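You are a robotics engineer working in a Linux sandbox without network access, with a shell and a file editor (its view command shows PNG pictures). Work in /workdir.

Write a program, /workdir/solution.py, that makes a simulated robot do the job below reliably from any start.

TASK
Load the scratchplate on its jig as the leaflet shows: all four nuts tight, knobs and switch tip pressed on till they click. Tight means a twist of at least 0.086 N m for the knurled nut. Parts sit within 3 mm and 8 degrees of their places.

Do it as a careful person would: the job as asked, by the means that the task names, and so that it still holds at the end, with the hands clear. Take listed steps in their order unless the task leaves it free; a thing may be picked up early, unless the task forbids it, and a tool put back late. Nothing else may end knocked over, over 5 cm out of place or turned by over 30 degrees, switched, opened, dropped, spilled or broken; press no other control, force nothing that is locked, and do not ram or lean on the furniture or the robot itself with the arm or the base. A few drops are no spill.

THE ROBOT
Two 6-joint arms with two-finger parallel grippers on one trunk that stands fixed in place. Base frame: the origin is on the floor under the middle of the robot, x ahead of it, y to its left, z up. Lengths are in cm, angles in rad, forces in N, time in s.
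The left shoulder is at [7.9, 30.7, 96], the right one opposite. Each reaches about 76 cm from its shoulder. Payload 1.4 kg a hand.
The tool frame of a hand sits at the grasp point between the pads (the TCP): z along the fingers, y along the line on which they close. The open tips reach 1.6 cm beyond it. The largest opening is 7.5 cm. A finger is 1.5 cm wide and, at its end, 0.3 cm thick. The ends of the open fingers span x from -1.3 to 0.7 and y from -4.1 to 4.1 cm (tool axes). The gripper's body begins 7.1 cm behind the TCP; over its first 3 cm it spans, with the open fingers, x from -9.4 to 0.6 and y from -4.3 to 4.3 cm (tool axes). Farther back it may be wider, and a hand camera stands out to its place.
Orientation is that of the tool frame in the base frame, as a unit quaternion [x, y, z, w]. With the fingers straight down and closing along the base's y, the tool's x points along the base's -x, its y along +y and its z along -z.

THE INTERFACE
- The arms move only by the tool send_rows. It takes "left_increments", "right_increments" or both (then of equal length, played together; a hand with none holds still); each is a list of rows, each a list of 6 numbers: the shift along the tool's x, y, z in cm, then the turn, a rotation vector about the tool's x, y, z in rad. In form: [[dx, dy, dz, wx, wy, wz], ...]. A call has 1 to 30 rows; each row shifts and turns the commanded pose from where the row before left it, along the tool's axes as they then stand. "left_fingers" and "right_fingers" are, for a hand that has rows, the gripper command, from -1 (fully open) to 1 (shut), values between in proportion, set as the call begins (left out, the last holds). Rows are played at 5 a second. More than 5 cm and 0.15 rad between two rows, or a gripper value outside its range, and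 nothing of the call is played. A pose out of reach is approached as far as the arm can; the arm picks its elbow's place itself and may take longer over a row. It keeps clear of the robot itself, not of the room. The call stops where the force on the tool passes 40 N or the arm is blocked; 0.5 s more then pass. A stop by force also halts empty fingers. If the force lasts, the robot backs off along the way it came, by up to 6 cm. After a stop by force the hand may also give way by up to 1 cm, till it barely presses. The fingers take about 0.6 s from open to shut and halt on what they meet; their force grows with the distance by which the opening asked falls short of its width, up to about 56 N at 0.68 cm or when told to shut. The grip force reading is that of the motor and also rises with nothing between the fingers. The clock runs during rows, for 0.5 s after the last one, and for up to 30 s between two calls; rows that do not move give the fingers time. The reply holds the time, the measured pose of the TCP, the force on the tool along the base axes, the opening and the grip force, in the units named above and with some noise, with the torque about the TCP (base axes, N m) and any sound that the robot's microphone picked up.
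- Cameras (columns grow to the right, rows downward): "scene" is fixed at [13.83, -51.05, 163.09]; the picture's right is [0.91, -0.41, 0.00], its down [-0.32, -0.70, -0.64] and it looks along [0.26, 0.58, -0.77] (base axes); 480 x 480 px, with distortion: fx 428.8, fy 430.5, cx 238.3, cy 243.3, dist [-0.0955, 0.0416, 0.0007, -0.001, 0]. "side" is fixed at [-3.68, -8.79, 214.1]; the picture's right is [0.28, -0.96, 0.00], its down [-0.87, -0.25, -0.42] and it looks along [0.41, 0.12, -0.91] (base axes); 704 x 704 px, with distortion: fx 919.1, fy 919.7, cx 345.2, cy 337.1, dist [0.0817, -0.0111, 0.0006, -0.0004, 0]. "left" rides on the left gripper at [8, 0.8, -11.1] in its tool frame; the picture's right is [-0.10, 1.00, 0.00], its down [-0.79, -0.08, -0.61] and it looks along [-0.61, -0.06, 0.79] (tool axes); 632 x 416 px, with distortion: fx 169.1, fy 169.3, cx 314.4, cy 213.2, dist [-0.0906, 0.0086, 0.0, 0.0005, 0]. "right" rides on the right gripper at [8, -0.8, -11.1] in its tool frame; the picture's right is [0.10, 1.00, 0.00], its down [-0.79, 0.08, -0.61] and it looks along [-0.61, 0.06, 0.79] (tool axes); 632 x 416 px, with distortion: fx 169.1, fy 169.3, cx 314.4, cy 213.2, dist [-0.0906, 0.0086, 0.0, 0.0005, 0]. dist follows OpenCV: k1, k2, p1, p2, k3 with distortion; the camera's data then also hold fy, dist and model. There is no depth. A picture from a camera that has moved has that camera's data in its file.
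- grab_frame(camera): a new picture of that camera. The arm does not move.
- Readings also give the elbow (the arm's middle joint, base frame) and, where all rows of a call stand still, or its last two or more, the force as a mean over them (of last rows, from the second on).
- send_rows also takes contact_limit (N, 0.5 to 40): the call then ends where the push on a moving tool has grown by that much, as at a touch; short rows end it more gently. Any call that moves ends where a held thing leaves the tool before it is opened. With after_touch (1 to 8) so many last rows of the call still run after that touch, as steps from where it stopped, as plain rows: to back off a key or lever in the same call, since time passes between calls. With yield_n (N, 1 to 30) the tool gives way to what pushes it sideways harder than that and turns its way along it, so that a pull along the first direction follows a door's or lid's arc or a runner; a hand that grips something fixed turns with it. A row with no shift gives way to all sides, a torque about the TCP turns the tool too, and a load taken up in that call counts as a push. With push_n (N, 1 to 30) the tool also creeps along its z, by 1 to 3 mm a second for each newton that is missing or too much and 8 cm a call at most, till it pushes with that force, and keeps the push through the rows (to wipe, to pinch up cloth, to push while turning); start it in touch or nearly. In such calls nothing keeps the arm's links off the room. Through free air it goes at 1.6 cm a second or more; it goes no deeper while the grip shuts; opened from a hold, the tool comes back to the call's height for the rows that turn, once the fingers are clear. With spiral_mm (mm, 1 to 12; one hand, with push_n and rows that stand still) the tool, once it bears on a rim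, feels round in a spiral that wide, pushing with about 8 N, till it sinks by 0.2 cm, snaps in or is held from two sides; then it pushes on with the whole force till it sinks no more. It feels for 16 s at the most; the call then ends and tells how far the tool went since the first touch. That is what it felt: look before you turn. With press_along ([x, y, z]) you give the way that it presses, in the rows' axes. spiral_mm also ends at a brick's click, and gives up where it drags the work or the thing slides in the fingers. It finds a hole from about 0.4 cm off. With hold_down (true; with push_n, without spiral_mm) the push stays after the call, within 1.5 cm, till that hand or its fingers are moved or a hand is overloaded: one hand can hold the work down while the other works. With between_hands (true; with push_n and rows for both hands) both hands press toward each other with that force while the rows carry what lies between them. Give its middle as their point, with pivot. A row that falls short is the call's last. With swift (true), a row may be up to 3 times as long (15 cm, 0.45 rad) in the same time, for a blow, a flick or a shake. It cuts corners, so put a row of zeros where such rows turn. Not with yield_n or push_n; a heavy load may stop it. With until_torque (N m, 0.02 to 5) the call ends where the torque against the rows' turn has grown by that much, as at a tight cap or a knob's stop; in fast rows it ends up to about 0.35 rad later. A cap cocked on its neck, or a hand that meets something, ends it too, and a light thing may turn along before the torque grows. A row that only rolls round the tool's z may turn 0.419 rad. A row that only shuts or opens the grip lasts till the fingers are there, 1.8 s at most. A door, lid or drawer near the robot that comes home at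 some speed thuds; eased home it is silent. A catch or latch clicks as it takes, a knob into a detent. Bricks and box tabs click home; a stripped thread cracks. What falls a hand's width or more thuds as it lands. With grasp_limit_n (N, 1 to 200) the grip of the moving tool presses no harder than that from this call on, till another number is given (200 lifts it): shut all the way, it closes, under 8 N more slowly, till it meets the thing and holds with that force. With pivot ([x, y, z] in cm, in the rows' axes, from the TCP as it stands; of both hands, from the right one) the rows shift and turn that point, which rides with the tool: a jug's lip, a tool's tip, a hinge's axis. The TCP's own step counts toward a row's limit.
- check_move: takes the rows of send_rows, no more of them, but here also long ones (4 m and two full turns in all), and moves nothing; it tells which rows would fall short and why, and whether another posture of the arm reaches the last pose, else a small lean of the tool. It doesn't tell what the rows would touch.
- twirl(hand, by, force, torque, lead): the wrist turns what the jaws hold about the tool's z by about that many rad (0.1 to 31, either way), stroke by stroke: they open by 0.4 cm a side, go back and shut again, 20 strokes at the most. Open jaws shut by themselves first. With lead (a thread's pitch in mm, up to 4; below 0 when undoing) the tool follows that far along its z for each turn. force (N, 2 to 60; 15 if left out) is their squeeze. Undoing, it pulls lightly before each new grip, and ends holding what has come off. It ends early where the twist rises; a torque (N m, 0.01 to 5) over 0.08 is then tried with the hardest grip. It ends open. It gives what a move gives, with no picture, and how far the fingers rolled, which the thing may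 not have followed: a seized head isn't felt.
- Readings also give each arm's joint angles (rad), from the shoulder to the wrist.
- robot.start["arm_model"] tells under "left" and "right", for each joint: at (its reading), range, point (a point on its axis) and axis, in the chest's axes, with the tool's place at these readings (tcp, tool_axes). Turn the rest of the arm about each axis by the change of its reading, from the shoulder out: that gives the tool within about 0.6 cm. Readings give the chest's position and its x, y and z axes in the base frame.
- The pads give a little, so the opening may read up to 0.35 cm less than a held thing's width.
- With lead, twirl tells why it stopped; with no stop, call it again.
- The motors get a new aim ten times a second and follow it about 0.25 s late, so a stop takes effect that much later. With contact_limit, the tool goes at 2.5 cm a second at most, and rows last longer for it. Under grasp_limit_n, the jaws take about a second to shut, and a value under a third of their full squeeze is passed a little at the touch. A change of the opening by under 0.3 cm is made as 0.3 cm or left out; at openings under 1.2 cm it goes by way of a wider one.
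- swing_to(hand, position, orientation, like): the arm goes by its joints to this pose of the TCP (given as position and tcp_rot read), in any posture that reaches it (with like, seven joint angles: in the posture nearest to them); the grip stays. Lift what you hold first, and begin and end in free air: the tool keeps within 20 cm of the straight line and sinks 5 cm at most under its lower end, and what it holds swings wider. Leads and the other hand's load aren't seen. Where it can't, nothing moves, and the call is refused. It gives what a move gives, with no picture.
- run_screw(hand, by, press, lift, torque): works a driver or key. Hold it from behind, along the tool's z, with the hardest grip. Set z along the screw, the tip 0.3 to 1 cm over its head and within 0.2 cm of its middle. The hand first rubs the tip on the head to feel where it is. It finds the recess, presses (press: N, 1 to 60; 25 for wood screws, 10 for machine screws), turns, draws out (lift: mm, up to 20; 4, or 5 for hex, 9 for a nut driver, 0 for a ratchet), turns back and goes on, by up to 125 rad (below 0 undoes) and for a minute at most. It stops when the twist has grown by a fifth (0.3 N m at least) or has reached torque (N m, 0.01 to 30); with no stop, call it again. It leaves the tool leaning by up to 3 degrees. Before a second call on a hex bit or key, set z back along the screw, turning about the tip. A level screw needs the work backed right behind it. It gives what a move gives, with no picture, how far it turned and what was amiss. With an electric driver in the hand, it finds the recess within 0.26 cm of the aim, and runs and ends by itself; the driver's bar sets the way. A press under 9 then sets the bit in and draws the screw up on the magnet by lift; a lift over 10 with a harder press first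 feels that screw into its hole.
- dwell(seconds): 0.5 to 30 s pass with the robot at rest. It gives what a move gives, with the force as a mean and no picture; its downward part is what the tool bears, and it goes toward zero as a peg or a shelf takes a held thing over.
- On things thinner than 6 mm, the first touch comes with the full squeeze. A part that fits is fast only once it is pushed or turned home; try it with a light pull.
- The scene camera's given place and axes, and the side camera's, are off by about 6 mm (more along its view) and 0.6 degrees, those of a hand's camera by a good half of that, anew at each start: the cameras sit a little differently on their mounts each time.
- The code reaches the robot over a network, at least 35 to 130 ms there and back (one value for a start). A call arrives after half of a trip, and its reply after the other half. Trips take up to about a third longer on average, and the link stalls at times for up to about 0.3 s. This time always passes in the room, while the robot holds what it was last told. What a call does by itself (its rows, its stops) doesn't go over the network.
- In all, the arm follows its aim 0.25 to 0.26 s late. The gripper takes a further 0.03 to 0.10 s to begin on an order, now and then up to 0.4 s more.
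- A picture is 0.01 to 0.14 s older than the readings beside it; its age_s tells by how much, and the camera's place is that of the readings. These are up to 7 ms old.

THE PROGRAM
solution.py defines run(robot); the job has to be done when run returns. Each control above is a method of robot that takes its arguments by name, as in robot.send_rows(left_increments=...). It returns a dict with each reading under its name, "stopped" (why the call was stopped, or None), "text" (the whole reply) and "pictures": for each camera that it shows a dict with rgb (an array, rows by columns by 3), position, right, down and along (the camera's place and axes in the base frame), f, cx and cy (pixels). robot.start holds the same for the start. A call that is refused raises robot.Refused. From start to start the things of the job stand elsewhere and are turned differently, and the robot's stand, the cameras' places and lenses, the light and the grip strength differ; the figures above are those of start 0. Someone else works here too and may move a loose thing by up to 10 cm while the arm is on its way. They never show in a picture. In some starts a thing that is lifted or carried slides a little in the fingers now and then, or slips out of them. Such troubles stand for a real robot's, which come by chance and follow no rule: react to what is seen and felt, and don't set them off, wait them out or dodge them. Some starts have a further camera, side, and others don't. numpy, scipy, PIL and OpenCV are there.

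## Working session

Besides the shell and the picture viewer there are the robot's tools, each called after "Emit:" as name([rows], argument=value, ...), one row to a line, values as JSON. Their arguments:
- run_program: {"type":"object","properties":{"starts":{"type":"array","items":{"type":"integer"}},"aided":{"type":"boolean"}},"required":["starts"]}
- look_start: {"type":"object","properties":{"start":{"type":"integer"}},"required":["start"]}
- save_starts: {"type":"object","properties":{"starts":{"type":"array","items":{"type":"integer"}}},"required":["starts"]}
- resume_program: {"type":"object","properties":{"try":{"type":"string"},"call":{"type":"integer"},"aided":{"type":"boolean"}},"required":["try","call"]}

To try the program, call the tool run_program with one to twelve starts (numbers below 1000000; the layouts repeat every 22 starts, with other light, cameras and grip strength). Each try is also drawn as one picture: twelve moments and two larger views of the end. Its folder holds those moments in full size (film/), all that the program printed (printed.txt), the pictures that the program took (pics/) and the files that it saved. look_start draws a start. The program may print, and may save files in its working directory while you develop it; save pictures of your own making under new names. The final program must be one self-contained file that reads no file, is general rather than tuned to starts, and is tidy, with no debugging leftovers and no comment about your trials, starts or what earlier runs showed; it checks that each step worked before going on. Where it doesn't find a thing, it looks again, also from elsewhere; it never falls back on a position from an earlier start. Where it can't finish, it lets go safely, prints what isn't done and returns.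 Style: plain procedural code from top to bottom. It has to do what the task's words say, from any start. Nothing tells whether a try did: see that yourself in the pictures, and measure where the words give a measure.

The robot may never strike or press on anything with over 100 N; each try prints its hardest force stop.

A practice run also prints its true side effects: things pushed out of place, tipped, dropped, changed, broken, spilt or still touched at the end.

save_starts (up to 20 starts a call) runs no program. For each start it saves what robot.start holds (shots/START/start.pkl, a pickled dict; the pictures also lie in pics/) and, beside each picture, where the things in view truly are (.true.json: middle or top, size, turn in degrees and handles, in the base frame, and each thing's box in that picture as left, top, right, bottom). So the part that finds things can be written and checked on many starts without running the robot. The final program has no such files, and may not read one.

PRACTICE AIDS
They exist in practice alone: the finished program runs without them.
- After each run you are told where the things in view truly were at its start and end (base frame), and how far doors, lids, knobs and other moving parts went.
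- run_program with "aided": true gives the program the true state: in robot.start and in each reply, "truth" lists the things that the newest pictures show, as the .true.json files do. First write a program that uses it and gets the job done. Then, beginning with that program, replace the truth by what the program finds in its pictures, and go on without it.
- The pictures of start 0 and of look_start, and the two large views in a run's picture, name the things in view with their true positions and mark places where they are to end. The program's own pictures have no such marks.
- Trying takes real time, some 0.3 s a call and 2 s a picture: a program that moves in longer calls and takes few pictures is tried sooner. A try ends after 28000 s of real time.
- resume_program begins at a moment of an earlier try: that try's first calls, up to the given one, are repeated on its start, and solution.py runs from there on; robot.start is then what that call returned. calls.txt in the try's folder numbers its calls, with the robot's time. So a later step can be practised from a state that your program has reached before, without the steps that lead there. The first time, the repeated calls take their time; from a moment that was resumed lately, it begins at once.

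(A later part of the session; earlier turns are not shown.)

```bash
cd /workdir && cat src/c_parts.py
```

```text
# ------------------------------------------------------------------- parts

def prism(outline, bottom, top, sharp=False):
    """An upright convex solid: its bounding planes and points along its edges."""
    rim = edge_points(outline, 0.0, 0.3)
    sides = np.roll(outline, -1, 0) - outline
    normals = np.c_[sides[:, 1], -sides[:, 0]] / np.linalg.norm(sides, axis=1, keepdims=True)
    planes = np.vstack([np.c_[normals, np.zeros(len(normals)), -(normals * outline).sum(1)],
                        [[0, 0, 1, -top], [0, 0, -1, bottom]]])
    return dict(outline=outline, bottom=bottom, top=top, rim=rim, planes=planes, sharp=sharp)


def stadium(length, width):
    return oblong(length, width, width / 2, count=6)


def rod(diameter, bottom, top):
    return prism(disc(diameter, count=max(12, int(diameter * 11))), bottom, top)


def box(length, width, bottom, top, middle=(0, 0)):
    return prism(oblong(length, width, 0, middle), bottom, top, True)


SHAPES = {
    "pickup": [prism(stadium(8.36, 2.42), 0, 0.12), prism(stadium(6.47, 1.26), 0.12, 1.7),
               prism(stadium(6.6, 1.39), 1.7, 1.85)],
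    "cap": [prism(stadium(6.98, 1.84), 0, 1.82)],
    "switch": [box(1.53, 1.76, 0, 2.53), rod(0.87, 2.53, 3.32), rod(0.38, 3.32, 4.93)],
    "pot": [rod(2.38, 0, 1.3), box(0.9, 1.56, 0, 1.18, (-1.44, 0)), rod(0.86, 1.3, 2.23), rod(0.59, 2.23, 3.63)],
    "jack": [box(2.35, 1.85, 0, 2.18), rod(0.91, 2.18, 3.07)],
    "nut": [rod(1.52, 0, 0.38), rod(0.98, 0.37, 0.38)],
    "knob": [rod(1.9, 0, 1.43)],
    "tip": [rod(0.72, 0, 1.15), rod(0.6, 1.15, 1.35), rod(0.36, 1.35, 1.5)],
    "strip": [box(19.3, 2.8, 0, 0.3)],
}


PLATE_OUTLINE = np.array([
    (6.95, 11.4), (6.4, 11.52), (5.7, 11.45), (5.25, 11.22), (4.45, 10.6), (2.95, 10.2), (1.75, 10.13), (-1.2, 10.13),
    (-2.3, 10.28), (-3.65, 10.68), (-4.5, 11.22), (-5.5, 12.12), (-6.2, 12.48), (-6.7, 12.56), (-7.35, 12.44),
    (-7.76, 12.2), (-8.03, 11.8), (-8.13, 11.2), (-7.72, 8.9), (-7.52, 6.5), (-7.52, -5.05), (-7.33, -7.0),
    (-6.9, -8.85), (-6.55, -9.9), (-5.85, -10.9), (-4.95, -11.58), (-4.0, -11.92), (-3.3, -11.98), (-2.2, -11.82),
    (-1.63, -11.52), (-1.2, -10.9), (-0.48, -8.45), (0.08, -7.24), (0.55, -6.9), (1.45, -6.58), (2.05, -6.48),
    (7.0, -6.37), (7.5, -6.18), (7.88, -5.77), (8.13, -4.5), (8.12, -0.7), (7.78, 9.45), (7.6, 10.75), (7.35, 11.12)])
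PLATE_HOLES = [stadium(7.1, 1.92) + slot for slot in SLOTS] + [disc(1.0, stud, 12) for stud in STUDS]
PLATE_THICKNESS = 0.2
SHAPES["plate"] = np.vstack([edge_points(PLATE_OUTLINE, PLATE_THICKNESS * 0.75, 0.6)]
                            + [edge_points(hole, PLATE_THICKNESS * 0.75, 0.35, -1) for hole in PLATE_HOLES])


PLATE_BODIES = [prism(piece[ConvexHull(piece).vertices], 0, PLATE_THICKNESS)
                for piece in (PLATE_OUTLINE[PLATE_OUTLINE[:, 1] > -7.3], PLATE_OUTLINE[19:33])]
JIG_BODY = prism(JIG_OUTLINE, 0, JIG_TOP)


def moved_planes(planes, pose):
    return planes @ inv(pose)


def hull_planes(points):
    return np.unique(ConvexHull(points).equations.round(5), axis=0)


def behind(points, eye, planes, margin=0.03):
    """Which points a convex solid hides from the eye."""
    start, end = points @ planes[:, :3].T + planes[:, 3] + margin, planes[:, :3] @ eye + planes[:, 3] + margin
    share = start / np.where(abs(start - end) < 1e-9, 1e-9, start - end)
    enter = np.where(start > 0, np.where(end > 0, 2, share), 0).max(1)
    leave = np.where((start <= 0) & (end > 0), share, 1).min(1)
    return enter < leave


def seen_edges(shape, eye):
    """Points, tangents and outward normals of a shape's edges that show from an eye, in its frame."""
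    rows = []
    for solid in shape:
        rim = solid["rim"]
        facing = ((eye - rim[:, 0]) * rim[:, 2]).sum(1) > 0
        for height, way in ((solid["top"], 1), (solid["bottom"], -1)):
            edge = rim[facing | (way * (eye[2] - height) > 0)].copy()
            edge[:, 0, 2] = height
            rows.append(edge)
        front = solid["planes"][:-2] @ np.append(eye, 1) > 0
        count = max(1, int((solid["top"] - solid["bottom"]) / 0.25))
        heights = solid["bottom"] + (np.arange(count) + 1) / (count + 1) * (solid["top"] - solid["bottom"])
        for k in np.flatnonzero((front != np.roll(front, 1)) | (front & solid["sharp"])):
            outward = solid["planes"][k, :3] + solid["planes"][:-2][k - 1, :3]
            rows.append([[[*solid["outline"][k], z], [0, 0, 1], outward] for z in heights])
    rows = np.vstack(rows)
    for solid in shape if len(shape) > 1 else ():
        rows = rows[~behind(rows[:, 0], eye, solid["planes"])]
    return rows


def hand_solids(view):
    """The hand's own solids in a view, as planes in the bench frame."""
    tool = view["pose"] @ inv(view["mount"])
    blocks = [on_finger(block, side, view["opening"]) for block in FINGER_BLOCKS for side in (1, -1)]
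    return [moved_planes(hull_planes(block), tool) for block in blocks + BODY_BLOCKS]


def shown_edges(view, shape, pose, others=()):
    """Edges of a shape at a bench pose that neither the hand nor other solids hide in a view."""
    eye = view["pose"][:3, 3]
    rows = shape if isinstance(shape, np.ndarray) else seen_edges(shape, apply(inv(pose), eye))
    points = apply(pose, rows[:, 0])
    if "solids" not in view:
        view["solids"] = hand_solids(view)
    keep = in_frame(view, pixels(view, points)) & (apply(inv(view["pose"]), points)[:, 2] > 1)
    for planes in view["solids"]:
        keep &= ~behind(points, eye, planes, -0.1)
    for planes in others:
        keep &= ~behind(points, eye, planes)
    return rows[keep]


def contrast(view):
    """The picture with its dark tones spread, and the local direction of its edges."""
    if "tones" not in view:
        view["tones"] = 110 * np.log(view["soft"] + 25)
        across, down = (cv2.Sobel(view["tones"], -1, *order) / 8 for order in ((1, 0), (0, 1)))
        grain = np.dstack([(across ** 2 - down ** 2).mean(2), 2 * (across * down).mean(2), (across ** 2 + down ** 2).mean(2)])
        grain = cv2.GaussianBlur(grain, (0, 0), 0.6)
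        view["grain"] = grain[..., :2] / (grain[..., 2:] + 16)
    return view["tones"], view["grain"]


def edge_agreement(view, spots, normals):
    """From -1 to 1 for each spot: how well an edge of the picture runs across the normal there."""
    grain = sample(contrast(view)[1], spots, cv2.INTER_LINEAR)
    return grain[..., 0] * (normals[:, 0] ** 2 - normals[:, 1] ** 2) + grain[..., 1] * 2 * normals[:, 0] * normals[:, 1]


def search_pose(views, shape, poses, others=()):
    """The best of many poses, all near the middle one, by the edges in the views."""
    middle, total, count = poses[len(poses) // 2], np.zeros(len(poses)), 0
    for view in views:
        rows = shown_edges(view, shape, middle, others)
        if len(rows) > 5:
            into = inv(view["pose"]) @ poses
            normals = edge_normals(view, into[len(poses) // 2], *rows.transpose(1, 0, 2))[1]
            spots = project(view, np.einsum("kij,nj->kni", into[:, :3, :3], rows[:, 0]) + into[:, None, :3, 3])
            total += edge_agreement(view, spots, normals).sum(1)
            count += len(rows)
    return poses[np.argmax(total)], total.max() / (count + 10)


def nearest_edges(view, spots, normals, span):
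    """The strongest change of colour along each normal: how far off it is, and its strength."""
    steps = np.arange(-span - 1, span + 1.01, 0.5)
    along = normals[:, ::-1] * [1, -1]
    line = spots[:, None] + steps[None, :, None] * normals[:, None]
    profile = sum(sample(contrast(view)[0], line + k * along[:, None]) for k in (-0.7, 0.7)) / 2
    change, steps = profile[:, 2:] - profile[:, :-2], steps[1:-1]
    strength = np.sqrt((change ** 2).mean(2))
    peaks = (strength[:, 1:-1] >= strength[:, :-2]) & (strength[:, 1:-1] >= strength[:, 2:])
    best = 1 + np.argmax(peaks * np.minimum(strength[:, 1:-1], 25) * np.exp(-(steps[1:-1] / span) ** 2), 1)
    before, peak, after = (strength[np.arange(len(best)), best + k] for k in (-1, 0, 1))
    offset = steps[best] + 0.5 * np.clip(0.5 * (before - after) / np.minimum(before - 2 * peak + after, -1e-6), -1, 1)
    rise = change[np.arange(len(best)), best].mean(1)
    return offset + PART_BLEED * np.tanh(rise / 20), np.where(peaks.any(1), peak, 0)


PART_BLEED = 0.33


def fit_pose(views, shape, pose, spread, others=(), frame=None, spans=(2.5, 2, 1.5, 1.5)):
    """Refine a shape's pose by its edges. spread: how far it may be off, along and about the frame's axes."""
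    frame = pose if frame is None else frame
    spread, offset = np.maximum(spread, 1e-4), np.zeros(6)

    def placed(six):
        return frame @ to_pose(six) @ inv(frame) @ pose

    for span in spans:
        found = []
        for view in views:
            rows = shown_edges(view, shape, placed(offset), others)
            if len(rows) > 5:
                spots, normals = edge_normals(view, inv(view["pose"]) @ placed(offset), *rows.transpose(1, 0, 2))
                away, strength = nearest_edges(view, spots, normals, span)
                found.append((view, rows[:, 0], spots + away[:, None] * normals, normals, strength))
        if not found:
            return pose, 0.0
        trust = np.concatenate([np.clip((strength - 2.5) / 8, 0, 1) for *_, strength in found])

        def misses(six):
            return np.concatenate([((pixels(view, apply(placed(six), points)) - seen) * normals).sum(1)
                                   for view, points, seen, normals, _ in found])

        for _ in range(2):
            miss, slope = jacobian(misses, offset)
            weight = 2 * trust / (1 + (miss / (span / 3.5)) ** 2)
            offset = offset - np.linalg.solve(slope.T @ (weight[:, None] * slope) + np.diag(spread ** -2),
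                                              slope.T @ (weight * miss) + offset / spread ** 2)
    return placed(offset), float((trust * (abs(miss) < 0.6)).sum() / (len(miss) + 5))


# ------------------------------------------------------------ finding them

def tints(view):
    """Lightness, redness and blueness of each pixel, as logarithms, against the green bench top."""
    if "tints" not in view:
        logs = np.log(view["soft"] + 6)
        values = np.dstack([logs.mean(2), logs[..., 0] - logs[..., 1], logs[..., 2] - logs[..., 1]])
        green = values[(view["hidden"] == 0) & (values[..., 1] + values[..., 2] < -0.2) & (values[..., 1] < -0.02)]
        view["tints"] = values - (np.median(green, 0) if len(green) > 500 else np.array([4.6, -0.15, -0.23])).astype(np.float32)
    return view["tints"]


COLOURS = {
    "green": ((0.0, 0.0, 0.0), (0.6, 0.06, 0.06)),
    "cream": ((0.65, 0.24, 0.02), (0.25, 0.06, 0.07)),
    "black": ((-0.9, 0.22, 0.12), (0.5, 0.07, 0.10)),
    "steel": ((0.3, 0.22, 0.08), (0.45, 0.06, 0.09)),
    "brass": ((-0.1, 0.43, -0.55), (0.5, 0.10, 0.25)),
    "shell": ((-0.4, 0.85, -0.28), (0.5, 0.22, 0.25)),
    "coil": ((-1.0, 0.72, -0.55), (0.5, 0.25, 0.35)),
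    "wood": ((0.25, 0.40, -0.25), (0.45, 0.06, 0.09)),
    "amber": ((0.0, 0.66, -0.75), (0.5, 0.14, 0.3)),
}


def likeness(values, colours):
    """From 0 to 1: how much tints look like the nearest of some colours."""
    return np.max([np.exp(-0.3 * (((values - COLOURS[name][0]) / COLOURS[name][1]) ** 2).sum(-1))
                   for name in colours.split()], 0)


# What shows of each kind: colours, height, filled outline, holes in it, weight.
PATCHES = {
    "plate": [("shell", 1.4, PLATE_OUTLINE, PLATE_HOLES, 1.0)],
    "cap": [("cream", 1.8, stadium(7.0, 1.8), [], 1.0)],
    "pickup": [("black coil", 0.3, stadium(8.3, 2.3), [], 0.9), ("steel", 1.9, stadium(6.0, 0.6), [], 0.6)],
    "jack": [("black", 1.9, oblong(2.35, 1.85), [], 0.8), ("steel", 2.8, disc(0.9), [], 0.6)],
    "pot": [("steel", 1.3, disc(2.3), [], 0.8), ("brass", 3.1, disc(0.6), [], 0.5),
            ("brass coil", 1.1, oblong(0.7, 1.5, 0, (-1.55, 0)), [], 0.5)],
    "knob": [("black", 1.3, disc(1.9), [], 1.3)],
    "strip": [("wood brass", 0.3, oblong(19.3, 2.8), [], 1.3)],
    "nut": [("brass", 1.75, disc(1.5), [disc(0.8)], 1.3)],
    "switch": [("steel", 2.55, oblong(1.55, 1.75), [], 0.9), ("steel", 3.2, disc(0.8), [], 0.5)],
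    "tip": [("amber", 0.4, oblong(1.5, 0.7), [], 1.3)],
}
COUNTS = {"plate": 1, "cap": 3, "pickup": 3, "jack": 1, "pot": 2, "knob": 2, "strip": 1, "nut": 4, "switch": 1, "tip": 1}
PERIODS = {"plate": 2 * np.pi, "pot": 2 * np.pi, "tip": 2 * np.pi, "knob": 0.0, "nut": 0.0}
ROUND = ("knob", "nut", "tip")
REST_HEIGHTS = {"plate": 1.2, "nut": 1.38, "tip": 0.35}
CELL = 0.2
LYING = turn(1, np.pi / 2) @ shift(0, 0, -0.75)


def resting(kind, x, y, yaw):
    """Pose of a loose part as it lies about on the bench."""
    return flat(x, y, yaw, REST_HEIGHTS.get(kind, 0.0)) @ (LYING if kind == "tip" else np.eye(4))


def colour_layer(views, colours, height, xs, ys):
    """For a level grid: how much its points look like some colours, in the mean over the views."""
    grid = np.stack([*np.meshgrid(xs, ys, indexing="ij"), np.full((len(xs), len(ys)), height)], -1).astype(np.float32)
    total, weights = 0.0, 2e-5
    for view in views:
        points = apply(inv(view["pose"]), grid)
        spots = project(view, points)
        distance = np.linalg.norm(points, axis=-1)
        valid = (points[..., 2] > 1) & in_frame(view, spots, 2) & (sample(view["hidden"], spots, cv2.INTER_NEAREST) == 0)
        weight = valid * (view["pose"][2, 3] - height) / distance ** 3
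        if colours not in view:
            view[colours] = likeness(tints(view), colours).astype(np.float32)
        total, weights = total + weight * sample(view[colours], spots, cv2.INTER_LINEAR), weights + weight
    return (total / weights).astype(np.float32)


def stencil(outline, holes, yaw):
    """Weights that sum the inside of an outline and subtract a band round it."""
    half = int(np.linalg.norm(outline, axis=1).max() / CELL) + 5
    fine = np.zeros((8 * half + 4,) * 2, np.uint8)
    for shape, value in [(outline, 255)] + [(hole, 0) for hole in holes]:
        spots = (shape @ turn(2, yaw)[:2, :2].T / CELL + half) * 4 + 1.5
        cv2.fillPoly(fine, [np.round(spots[:, ::-1] * 16).astype(np.int32)], value, shift=4)
    band = cv2.dilate(fine, cv2.getStructuringElement(cv2.MORPH_ELLIPSE, (29, 29))) - cv2.dilate(fine, np.ones((5, 5)))
    inside, band = (cv2.resize(mask.astype(np.float32), None, fx=0.25, fy=0.25, interpolation=cv2.INTER_AREA)
                    for mask in (fine, band))
    return inside / inside.sum() - band / band.sum()


def candidates(views, kind, region, count):
    """The places in a region (x from, x to, y from, y to) whose colours look most like a kind."""
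    large = kind in ("plate", "strip")
    margin = 14 if large else 5
    xs, ys = (np.arange(low - margin, high + margin, CELL) for low, high in (region[:2], region[2:]))
    layers = [colour_layer(views, colours, height, xs, ys) for colours, height, *_ in PATCHES[kind]]
    yaws = np.arange(0, PERIODS.get(kind, np.pi) + 1e-3, rad(3 if large else 10))
    best, best_yaw = np.full(layers[0].shape, -9.0), np.zeros(layers[0].shape)
    for yaw in yaws:
        scores = sum(weight * cv2.filter2D(layer, -1, stencil(outline, holes, yaw))
                     for layer, (_, _, outline, holes, weight) in zip(layers, PATCHES[kind]))
        best_yaw[scores > best] = yaw
        best = np.maximum(best, scores)
    edge = int(margin / CELL)
    best[:edge], best[-edge:], best[:, :edge], best[:, -edge:] = -9, -9, -9, -9
    found = []
    for _ in range(count):
        i, j = np.unravel_index(np.argmax(best), best.shape)
        found.append((float(best[i, j]), xs[i], ys[j], best_yaw[i, j]))
        best[max(0, i - 7):i + 8, max(0, j - 7):j + 8] = -9
    return found


def corners(solid):
    return np.vstack([np.c_[solid["outline"], np.full(len(solid["outline"]), z)] for z in (solid["bottom"], solid["top"])])


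def bodies(kind):
    return PLATE_BODIES if kind == "plate" else SHAPES[kind]


def solids(parts, but=None):
    """The parts' convex solids as planes in the bench frame."""
    return [moved_planes(solid["planes"], part["pose"]) for part in parts if part is not but
            for solid in bodies(part["kind"])]


def carry(hand, tool):
    """Move the held part along with the tool."""
    part = state[hand]["held"]
    if part:
        part["pose"] = tool @ part["grip"]


def nearest_views(views, pose, count):
    """The views that show a place best."""
    def worth(view):
        point = apply(inv(view["pose"]), pose[:3, 3] + [0, 0, 1])
        spot = project(view, point)[None]
        clear = point[2] > 1 and in_frame(view, spot, 10)[0] and not sample(view["hidden"], spot, cv2.INTER_NEAREST)[0]
        return clear * view["pose"][2, 3] / norm(point) ** 3
    return [view for view in sorted(views, key=worth, reverse=True)[:count] if worth(view) > 0]


def nudges(pose, reach_by, count, yaws=(0.0,)):
    """Poses on a level grid round one, turned about the upright; the given one is in the middle."""
    steps = np.linspace(-reach_by, reach_by, count)
    x, y, yaw = (grid.ravel() for grid in np.meshgrid(steps, steps, yaws, indexing="ij"))
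    return flat(pose[0, 3] + x, pose[1, 3] + y, yaw) @ shift(-pose[0, 3], -pose[1, 3]) @ pose


def colour_match(views, kind, pose):
    """From 0 to 1: how well the views show a kind's colours at a pose."""
    base = pose @ inv(resting(kind, 0, 0, 0))
    matches, weights = [], []
    for colours, height, outline, holes, weight in PATCHES[kind]:
        middle = outline.mean(0)
        inner = middle + (edge_points(outline, height, 0.4)[:, 0, :2] - middle) * (0.85 if holes else 0.6)
        points = apply(base, np.c_[inner, np.full(len(inner), height)])
        values = []
        for view in views:
            spots = pixels(view, points)
            clear = in_frame(view, spots) & (sample(view["hidden"], spots, cv2.INTER_NEAREST) == 0)
            values += list(likeness(sample(tints(view), spots, cv2.INTER_LINEAR), colours)[clear])
        matches.append(np.mean(values) if values else 0.0)
        weights.append(weight)
    return float(np.average(matches, weights=weights))


LEVEL = np.array([0.2, 0.2, 0.0, 0.0, 0.0, 0.06])


def pin_down(views, kind, pose, reach_by=0.4, others=(), any_yaw=False):
    """Best pose of a resting part near a guess, and how well its edges and its colours fit."""
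    period = PERIODS.get(kind, np.pi)
    yaws = np.linspace(-0.12, 0.12, 7) * (0.4 if kind in ("plate", "strip") else 1) if period else (0.0,)
    about = shift(pose[:3, 3])
    fits = []
    for yaw in np.arange(0, period - 0.01, np.pi if kind == "tip" else np.pi / 12) if any_yaw and period else (0.0,):
        guess = about @ turn(2, yaw) @ inv(about) @ pose
        found, edges = search_pose(views, SHAPES[kind], nudges(guess, reach_by, 2 * int(reach_by / 0.1) + 1, yaws), others)
        fits.append((edges + 0.6 * colour_match(views, kind, found), edges, found))
    _, edges, found = max(fits, key=lambda fit: fit[0])
    found, _ = fit_pose(views, SHAPES[kind], found, LEVEL * [1, 1, 1, 1, 1, period > 0], others, shift(found[:3, 3]))
    return found, edges, colour_match(views, kind, found)


def overlap(kind, pose, part):
    """Whether a kind at a pose would stand where another part is."""
    points = apply(inv(part["pose"]) @ pose, [corners(solid).mean(0) for solid in bodies(kind)])
    return any((points @ solid["planes"][:-2, :3].T + solid["planes"][:-2, 3]).max(1).min() < 0.3
               for solid in bodies(part["kind"]))


def along_strip(views, strip):
    """The places on the strip whose edges look most like a nut."""
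    found = []
    for x in np.arange(-9.0, 9.1, 0.6):
        guess = resting("nut", *apply(strip["pose"], [x, 0, 0])[:2], 0.0)
        pose, edges = search_pose(nearest_views(views, guess, 5), SHAPES["nut"], nudges(guess, 0.3, 7))
        found.append((edges, pose[0, 3], pose[1, 3], 0.0))
    return sorted(found, reverse=True)


def identify(views, kind, known, region):
    """Likely loose parts of a kind that are not among the known ones, with their scores, the best first."""
    strips = [part for part in known if part["kind"] == "strip"]
    if kind == "nut":
        guesses = sum((along_strip(views, strip) for strip in strips), [])
        known = [part for part in known if part["kind"] != "strip"]
    else:
        guesses = candidates(views, kind, region, COUNTS[kind] + 5)
    found = []
    for score, x, y, yaw in guesses:
        pose = resting(kind, x, y, yaw)
        if score > 0.15 and not any(overlap(kind, pose, part) for part in known + [one for _, one in found]):
            near = nearest_views(views, pose, 5)
            pose, edges, match = pin_down(near, kind, pose, 0.4, [JIG_BODY["planes"]], kind in ("pot", "jack", "switch", "tip"))
            found.append((score + edges + match, dict(kind=kind, pose=pose, placed=False, marks=(score, edges, match))))
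    return sorted(found, key=lambda one: -one[0])
```

```bash
cd /workdir && cat src/d_plan.py
```

```text
# ---------------------------------------------------------------- the room

POSTS = [(6.8, 10.4), (7.0, -5.6), (-6.2, 10.4)]
POST_TOP = 3.6
MAP_CELL = 0.1
MAP_X, MAP_Y = np.arange(-45, 30, MAP_CELL), np.arange(-70, 40, MAP_CELL)
MARGINS = (0.1, 0.25, 0.5, 0.9)
BEAM = np.array([[-6, -39, 84], [16, 39, 89]])


def cells(points):
    return (np.clip((points[..., 0] - MAP_X[0]) / MAP_CELL + 0.5, 0, len(MAP_X) - 1).astype(int),
            np.clip((points[..., 1] - MAP_Y[0]) / MAP_CELL + 0.5, 0, len(MAP_Y) - 1).astype(int))


def round_kernel(radius):
    return cv2.getStructuringElement(cv2.MORPH_ELLIPSE, (2 * int(round(radius / MAP_CELL)) + 1,) * 2)


def paint(parts):
    """A map of the heights of the jig and of some parts."""
    blocks = [(JIG_TOP, JIG_OUTLINE)] + [(POST_TOP, disc(1.2, post)) for post in POSTS]
    for part in parts:
        for solid in bodies(part["kind"]):
            points = apply(part["pose"], corners(solid))
            blocks.append((points[:, 2].max(), points[:, :2]))
    heights = np.zeros((len(MAP_X), len(MAP_Y)), np.float32)
    for height, outline in sorted(blocks, key=lambda block: block[0]):
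        spots = np.round((outline - [MAP_X[0], MAP_Y[0]])[:, ::-1] / MAP_CELL * 16).astype(np.int32)
        cv2.fillConvexPoly(heights, cv2.convexHull(spots), float(height), shift=4)
    return heights


def map_room(views):
    """Find the bare bench top, the wall at its side, and what else stands on it."""
    layers = [colour_layer([view], "green", 0.0, MAP_X[::4], MAP_Y[::4]) for view in views]
    green = cv2.resize(np.sort(layers, 0)[-2], (len(MAP_Y), len(MAP_X))) > 0.45
    near = (MAP_X > -22) & (MAP_X < 5)
    state["wall"] = MAP_Y[green[near].mean(0) > 0.4].max(initial=14.0) + 0.3
    front = MAP_X[green[:, (MAP_Y > -40) & (MAP_Y < 14)].mean(1) > 0.5].min(initial=-10.0)
    known = cv2.dilate(paint(state["parts"]), round_kernel(1.5)) + cv2.dilate(paint([]), round_kernel(4.0)) > 0
    other = (~green & ~known & (MAP_X > front + 1.5)[:, None] & (MAP_Y < state["wall"] - 1.5)).astype(np.uint8)
    thin, bulky = (cv2.morphologyEx(other, cv2.MORPH_OPEN, round_kernel(radius)) for radius in (0.4, 1.5))
    state["stand"] = paint([part for part in state["parts"] if part["kind"] == "plate"]) > paint([])
    state["ground"] = np.minimum(2.5 * MAP_CELL * cv2.distanceTransform(bulky, cv2.DIST_L2, 3)
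                                 + np.float32(0.7) * thin, 14)
    state["ground"][:, MAP_Y > state["wall"]] = 99
    loose = [part for part in state["parts"] if part["kind"] not in ("plate", "strip")]
    state["bare"] = green | (cv2.dilate(paint(loose) - paint([]), round_kernel(1.0)) > 0) & (state["ground"] == 0)


def height_maps(but=None):
    """Heights of everything but one part, widened by each of the margins."""
    heights = np.maximum(state["ground"], paint([part for part in state["parts"] if part is not but]))
    return [cv2.dilate(heights, round_kernel(margin)) for margin in MARGINS]


def finger_probes(levels, spacing):
    rows = []
    for z in levels:
        back, thick = (np.interp(-z, (-1.6, 1.16, 4.84, 7), values)
                       for values in ((-0.5, -2.9, -6.3, -7.5), (0.28, 0.76, 2.3, 2.6)))
        rows += [(0.63, 0, z), (0.63, thick / 2, z), (back, 0, z)]
        rows += [(0.63 + share * (back - 0.63), thick + share * (0.28 - thick), z)
                 for share in np.linspace(0, 1, int((0.63 - back) / spacing) + 2)]
    return np.array(rows)


TIP_PROBES = finger_probes((1.6, 1.3, 1.0, 0.6, 0.2, -0.3, -0.8, -1.4), 0.3)
ROOT_PROBES = finger_probes(np.arange(-2.0, -7.0, -0.8), 0.9)
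BODY_PROBES = np.array([(x, y, z) for x in np.linspace(0.7, -9.4, 7) for y in np.linspace(-4.6, 4.6, 7) for z in (-7, -10.2)]
                       + [(x, y, z) for x in (3, 5, 6.5, 8, 9.7) for y in (-2, 0, 2) for z in (-9.3, -11, -13)])


def clearance(poses, opening, maps, extra=np.zeros((0, 3))):
    """How many of the margins the hand, and extra points in its frame, keep at each pose."""
    def clear(points, layers, gap):
        spots = np.einsum("kij,nj->kni", poses[:, :3, :3], points) + poses[:, None, :3, 3]
        index = cells(spots)
        return sum((spots[..., 2] > layer[index] + gap).all(1).astype(int) for layer in layers)

    tips, roots = (np.vstack([on_finger(probes, side, opening) for side in (1, -1)]) for probes in (TIP_PROBES, ROOT_PROBES))
    return (clear(np.vstack([tips, extra]), maps[:3], 0.02) * clear(roots, maps[2:3], 0.2)
            * clear(BODY_PROBES, maps[3:], 0.5))


def arm_room(hand, poses):
    """The arm's slack at bench poses; negative also where it would meet the wall or the robot."""
    reads = read_pose(hand, poses)
    azimuth, _, _, _, _, _ = np.moveaxis(joints := inverse(hand, reads)[0], -1, 0)
    link = shift(apply(reads, WRIST)) @ turn(2, azimuth) @ turn(1, joints[:, 1:4].sum(1) - np.pi)
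    balls = [(apply(link, point), radius) for point, radius in (((0, 0, 0), 3.8), ((4.5, 0, 0), 4.0), ((0, 0, 7.4), 4.5))]
    balls += [(apply(reads, (8, 0, -11.1)), 2.6)] + [(apply(reads, (x, y, -8.5)), 2.0) for x in (0, -8.5) for y in (-4, 4)]
    room, bench = slack(hand, reads), inv(state["bench"] @ to_pose(state[hand]["errors"][:6]))
    for middle, radius in balls:
        to_beam = np.linalg.norm(middle - np.clip(middle, *BEAM), axis=1) - radius - 1.0
        to_wall = state["wall"] - apply(bench, middle)[:, 1] - radius
        room = np.minimum(room, 0.15 * np.minimum(to_beam, to_wall + 0.5))
    return room


def raised(pose, by):
    return shift(0, 0, by) @ pose


def merit(hand, poses, opening, maps):
    """How good tool poses are to come down to; minus infinity where they are not possible."""
    scores = np.full(len(poses), -np.inf)
    room = arm_room(hand, poses)
    good = np.flatnonzero(room > 0.08)
    if len(good):
        room = np.minimum(room[good], arm_room(hand, raised(poses[good], 6)) + 0.05)
        margins = clearance(poses[good], opening, maps) * (room > 0.08)
        scores[good] = np.array([-np.inf, -2.0, -0.7, 0.0])[margins] + 5 * (np.minimum(room, 0.4) - 0.4)
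    return scores


# ------------------------------------------------------------------ travel

PARKING = {"left": (28, 30, 95), "right": (28, -38, 95)}


def outward(hand, point):
    """The heading from an arm's shoulder to a bench point."""
    way = np.asarray(point)[:2] - apply(inv(state["bench"]), [6, 30 * SIDE[hand], 96])[:2]
    return np.arctan2(way[1], way[0])


def easiest(hand, corner, heading=None):
    """The pose at a place that the arm takes most easily."""
    leans = np.arange(-0.5, 0.9, 0.1)
    poses = hand_pose(corner, outward(hand, corner) if heading is None else heading, leans)
    return poses[np.argmax(np.minimum(arm_room(hand, poses), 0.45) - 0.1 * abs(leans - 0.15))]


def held_probes(hand):
    part = state[hand]["held"]
    if part is None:
        return np.zeros((0, 3))
    return apply(part["grip"], np.vstack([edge_points(solid["outline"], solid["bottom"], 0.5)[:, 0]
                                          for solid in bodies(part["kind"])]))


def travel(hand, goal, opening=None, settled=True):
    """Go straight up, across at a safe height and straight down to a pose."""
    arm = state[hand]
    start, maps, extra = arm["aim"], height_maps(arm["held"]), held_probes(hand)
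    a, b = corner_of(start), corner_of(goal)
    width = max(reading(hand, "gripper_width"), opening or 0)
    floor = min(0.03, arm_room(hand, np.array([start, goal])).min() - 0.03)
    for height in (0, 4, 5.5, 7, 8.5, 10, 12, 15):
        up, over = raised(start, max(0, height - a[2])), raised(goal, max(0, height - b[2]))
        detours = [[easiest(hand, corner_of(up) * (1 - share) + corner_of(over) * share)] for share in (0.5, 0.0, 1.0)]
        for via in [[]] + detours + [detours[1] + detours[2]]:
            stops = [up] + via + [over]
            path = np.array(sum((between(p, q, 0.7) for p, q in zip(stops, stops[1:])), []))
            if arm_room(hand, path).min() > floor and clearance(raised(path, -0.7), width, maps, extra).min() == 3:
                poses = [up, up] * int(height > a[2]) + via + [over] + [over, goal] * int(height > b[2])
                arm["parked"] = False
                if not (settle(hand, *poses, within=0.1, opening=opening) if settled else move(hand, *poses, opening=opening)):
                    raise Trouble("the arm was stopped on its way")
                return
    raise Trouble("there is no free way")


def park(hand):
    """Put an arm up and out of the other one's way."""
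    if not state[hand]["parked"]:
        goal = true_pose(hand, hand_pose(PARKING[hand], 0, 0))
        here = state[hand]["aim"]
        lifted = raised(here, max(0, 12 - corner_of(here)[2]))
        move(hand, lifted, easiest(hand, (corner_of(lifted) + corner_of(goal)) / 2), goal, step=4)
        state[hand]["parked"] = True


# ------------------------------------------------------------------- grips

PAD = np.array([(0.62, 0, 1.6), (-0.49, 0, 1.57), (-1.3, 0, 0.64), (-1.3, 0, -1.16), (0.64, 0, -1.16)])
ALONG, ACROSS, ANY_WAY = (0, np.pi), (-np.pi / 2, np.pi / 2), np.arange(24) * np.pi / 12

LEANS = (*np.arange(-0.6, 0.65, 0.1), 0.7, 0.75, 0.8, 0.85, 0.9, 1.0)
OFF_MIDDLE = (0, -1.2, 1.2, -2.0, 2.0, -2.6, 2.6)

# Where each kind may be held: the place (x, y), the lowest point of the fingers, the height of the contact,
# the width, the headings, and how much worse it is than the best grip.
GRIPS = {
    "pickup": [(x, 0, 0.65, 1.55, 1.39, ALONG, 0.5 * abs(x)) for x in OFF_MIDDLE] + [(0, 0, 0.65, 1.55, 6.6, ACROSS, 1.5)],
    "cap": [(x, 0, 0.6, 1.3, 1.84, ALONG, 0.5 * abs(x)) for x in OFF_MIDDLE] + [(0, 0, 0.6, 1.3, 6.98, ACROSS, 2.0)],
    "switch": [(0, 0, 1.75, 2.25, 1.76, ALONG, 0), (0, 0, 1.75, 2.25, 1.53, ACROSS, 0), (0, 0, 2.62, 3.0, 0.87, ANY_WAY, 1.2)],
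    "jack": [(0, 0, 1.4, 1.9, 1.85, ALONG, 0), (0, 0, 1.4, 1.9, 2.35, ACROSS, 0), (0, 0, 2.28, 2.7, 0.91, ANY_WAY, 1.2)],
    "pot": [(0, 0, 0.55, 1.0, 2.38, np.add.outer(ALONG, (-0.4, -0.2, 0, 0.2, 0.4)).ravel(), 0),
            (0, 0, 1.42, 1.9, 0.86, ANY_WAY, 0.5)],
    "plate": [(0.4, 4.8, -0.3, 0.1, 3.68, (0,), 0.3), (0.4, -0.8, -0.3, 0.1, 3.68, (0,), 0)],
    "nut": [(0, 0, 0.02, 0.25, 1.52, ANY_WAY, 0)],
    "knob": [(0, 0, 0.35, 0.8, 1.9, ANY_WAY, 0)],
    "tip": [(0, 0, 0.5, 0.9, 0.72, ANY_WAY, 0)],
}


def pad_pose(lean, floor, contact):
    """Tool pose, heading along x, whose pads end at a floor and have their middle on the z axis at the contact."""
    pose = hand_pose((0, 0, 0), 0, lean)
    outline = apply(pose, PAD)
    pose, outline = raised(pose, floor - outline[:, 2].min()), outline + [0, 0, floor - outline[:, 2].min()]
    crossings = [p[0] + (q[0] - p[0]) * (contact - p[2]) / (q[2] - p[2])
                 for p, q in zip(outline, np.roll(outline, -1, 0)) if (p[2] - contact) * (q[2] - contact) < 0]
    lowest = outline[outline[:, 2] < floor + (contact - floor) / 3, 0].mean()
    return shift(-(0.7 * np.mean(crossings) + 0.3 * lowest), 0, 0) @ pose


def grips(kind, tight):
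    """Ways to hold a kind: tool poses in its frame, widths and merits. tight adds poorer ones for narrow places."""
    offsets = [(0, 0)] + [(-0.33, 0), (0.3, 0), (0, 0.35), (-0.33, 0.35)] * tight
    rows = [(flat(x, y, heading) @ shift(forth, 0, up) @ pad_pose(lean, floor, contact), width,
             -worse - 0.8 * abs(lean - 0.15) - 2 * (abs(forth) + up))
            for x, y, floor, contact, width, headings, worse in GRIPS[kind] for forth, up in offsets if up < contact - floor
            for lean in LEANS for heading in headings]
    if kind == "tip":
        rows += [(inv(LYING) @ flat(0.15, 0, heading) @ pad_pose(lean, -0.3, 0.0), 0.72, -0.5)
                 for lean in np.arange(-0.7, 0.9, 0.05) for heading in ALONG]
    return [np.array(column) for column in zip(*rows)]


def merits(hand, poses, openings, maps):
    scores = np.zeros(len(poses))
    for opening in np.unique(openings):
        scores[openings == opening] = merit(hand, poses[openings == opening], min(opening, FULL_OPENING), maps)
    return scores


def approaches(hand, kind, pose, ways, maps):
    """For each way to hold a part at a pose: the merit, the tool's pose and its opening when it comes down.

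    A long part may also be met with the hand rolled to one side; it rights itself between the pads."""
    poses, widths, _ = ways
    options = [(0.0, poses, widths + 1.1), (-0.8, poses, widths + 0.6)]
    options += [(np.where(widths < 3, -2.0, -np.inf), poses @ shift(0, aside, 0), widths + 1.2) for aside in (-0.48, 0.48)]
    for bank in (-0.4, -0.22, 0.22, 0.4) if kind in ("pickup", "cap") else ():
        rolled = shift(0, 0, 1.4 + 0.3 * abs(bank)) @ turn(0, bank) @ shift(0, 0, -1.4) @ poses
        options.append((np.where(widths < 3, -0.8 - 3 * abs(bank), -np.inf), rolled, widths + 1.2))
    scores = np.array([bonus + merits(hand, pose @ tools, openings, maps) for bonus, tools, openings in options])
    best = np.argmax(scores, 0), np.arange(len(poses))
    return scores[best], *(np.array([option[k] for option in options])[best] for k in (1, 2))


def twins(kind, pose):
    """The poses in which a kind looks the same."""
    return pose @ turn(2, np.arange(0, 2 * np.pi - 0.01, np.pi / 12 if kind in ROUND else PERIODS.get(kind, np.pi)))


def best_move(hand, start, targets, ways, maps):
    """The best way from some approaches to one of some targets; its merit is minus infinity if there is none."""
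    scores, tools, openings = start
    usable = np.flatnonzero(np.isfinite(scores))
    best = dict(merit=-np.inf)
    for target in targets if len(usable) else ():
        total = (scores + ways[2])[usable] + merits(hand, target @ ways[0][usable], ways[1][usable] + 0.6, maps)
        if total.max() > best["merit"]:
            k = usable[np.argmax(total)]
            best = dict(merit=total.max(), hand=hand, approach=tools[k], opening=min(openings[k], FULL_OPENING),
                        grip=ways[0][k], width=ways[1][k], target=target)
    return best


def free_spots(kind, maps, near):
    """Bare places on the bench where a kind can be set down, spread out and the nearest first."""
    size = max(np.linalg.norm(corners(solid)[:, :2], axis=1).max() for solid in bodies(kind))
    room = cv2.distanceTransform((state["bare"] & (maps[0] == 0)).astype(np.uint8), cv2.DIST_L2, 3) * MAP_CELL
    spots = np.stack(np.meshgrid(MAP_X[::5], MAP_Y[::5], indexing="ij"), -1)[room[::5, ::5] > size + 0.4]
    costs = np.linalg.norm(spots - near, axis=1) - 5 * np.minimum(room[cells(spots)] - size, 2.0)
    chosen = []
    for spot in spots[np.argsort(costs)]:
        if all(norm(spot - other) > 6 for other in chosen) and len(chosen) < 10:
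            chosen.append(spot)
    return chosen


def stops(part, maps):
    """Groups of poses in which a part can be set down on its way, the likeliest group first."""
    kind = part["kind"]
    if kind == "plate":
        x, y = part["pose"][:2, 3]
        ways = [(dx, dy) for dx in np.arange(0, -10, -1.0) for dy in (0, 1, 2)]
        return [[resting(kind, x + dx, y + dy, yaw) for yaw in (0, -0.15, -0.3)]
                for dx, dy in sorted(ways, key=lambda way: way[0] ** 2 + 5 * way[1] ** 2)]
    return [[resting(kind, *spot, yaw) for yaw in np.arange(0, PERIODS.get(kind, np.pi) + 0.01, np.pi / 6)]
            for spot in free_spots(kind, maps, (-18, -5))]


def plan_move(part, target, tight=False):
    """The next move that brings a part to a target: straight there, or to a place where it can be taken anew."""
    kind, maps = part["kind"], height_maps(part)
    ways, targets = grips(kind, tight), twins(kind, target)
    starts = {hand: approaches(hand, kind, part["pose"], ways, maps) for hand in SIDE}
    plan = dict(best_move("left", starts["left"], targets, ways, maps), final=True)
    for group in stops(part, maps) if plan["merit"] < -2.5 else ():
        for stop in group:
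            firsts = [best_move(hand, starts[hand], [stop] if kind == "tip" else twins(kind, stop), ways, maps) for hand in SIDE]
            first = max(firsts, key=lambda option: option["merit"] - 0.3 * (option.get("hand") == "right"))
            if first["merit"] - 1.0 > plan["merit"]:
                onward = max(best_move("left", approaches("left", kind, stop, ways, maps), targets, ways, maps)["merit"], -9)
                total = min(first["merit"], onward) + 0.3 * max(first["merit"], onward) - 1.0
                if total > plan["merit"]:
                    plan = dict(first, merit=total, final=False, onward=onward)
        if plan.get("onward", -9) > -1.6 and plan["merit"] > -8.0:
            break
    if plan["merit"] < -5 and not tight:
        return plan_move(part, target, True)
    if not np.isfinite(plan["merit"]):
        raise Trouble("no way was found to take the " + kind)
    return plan
```

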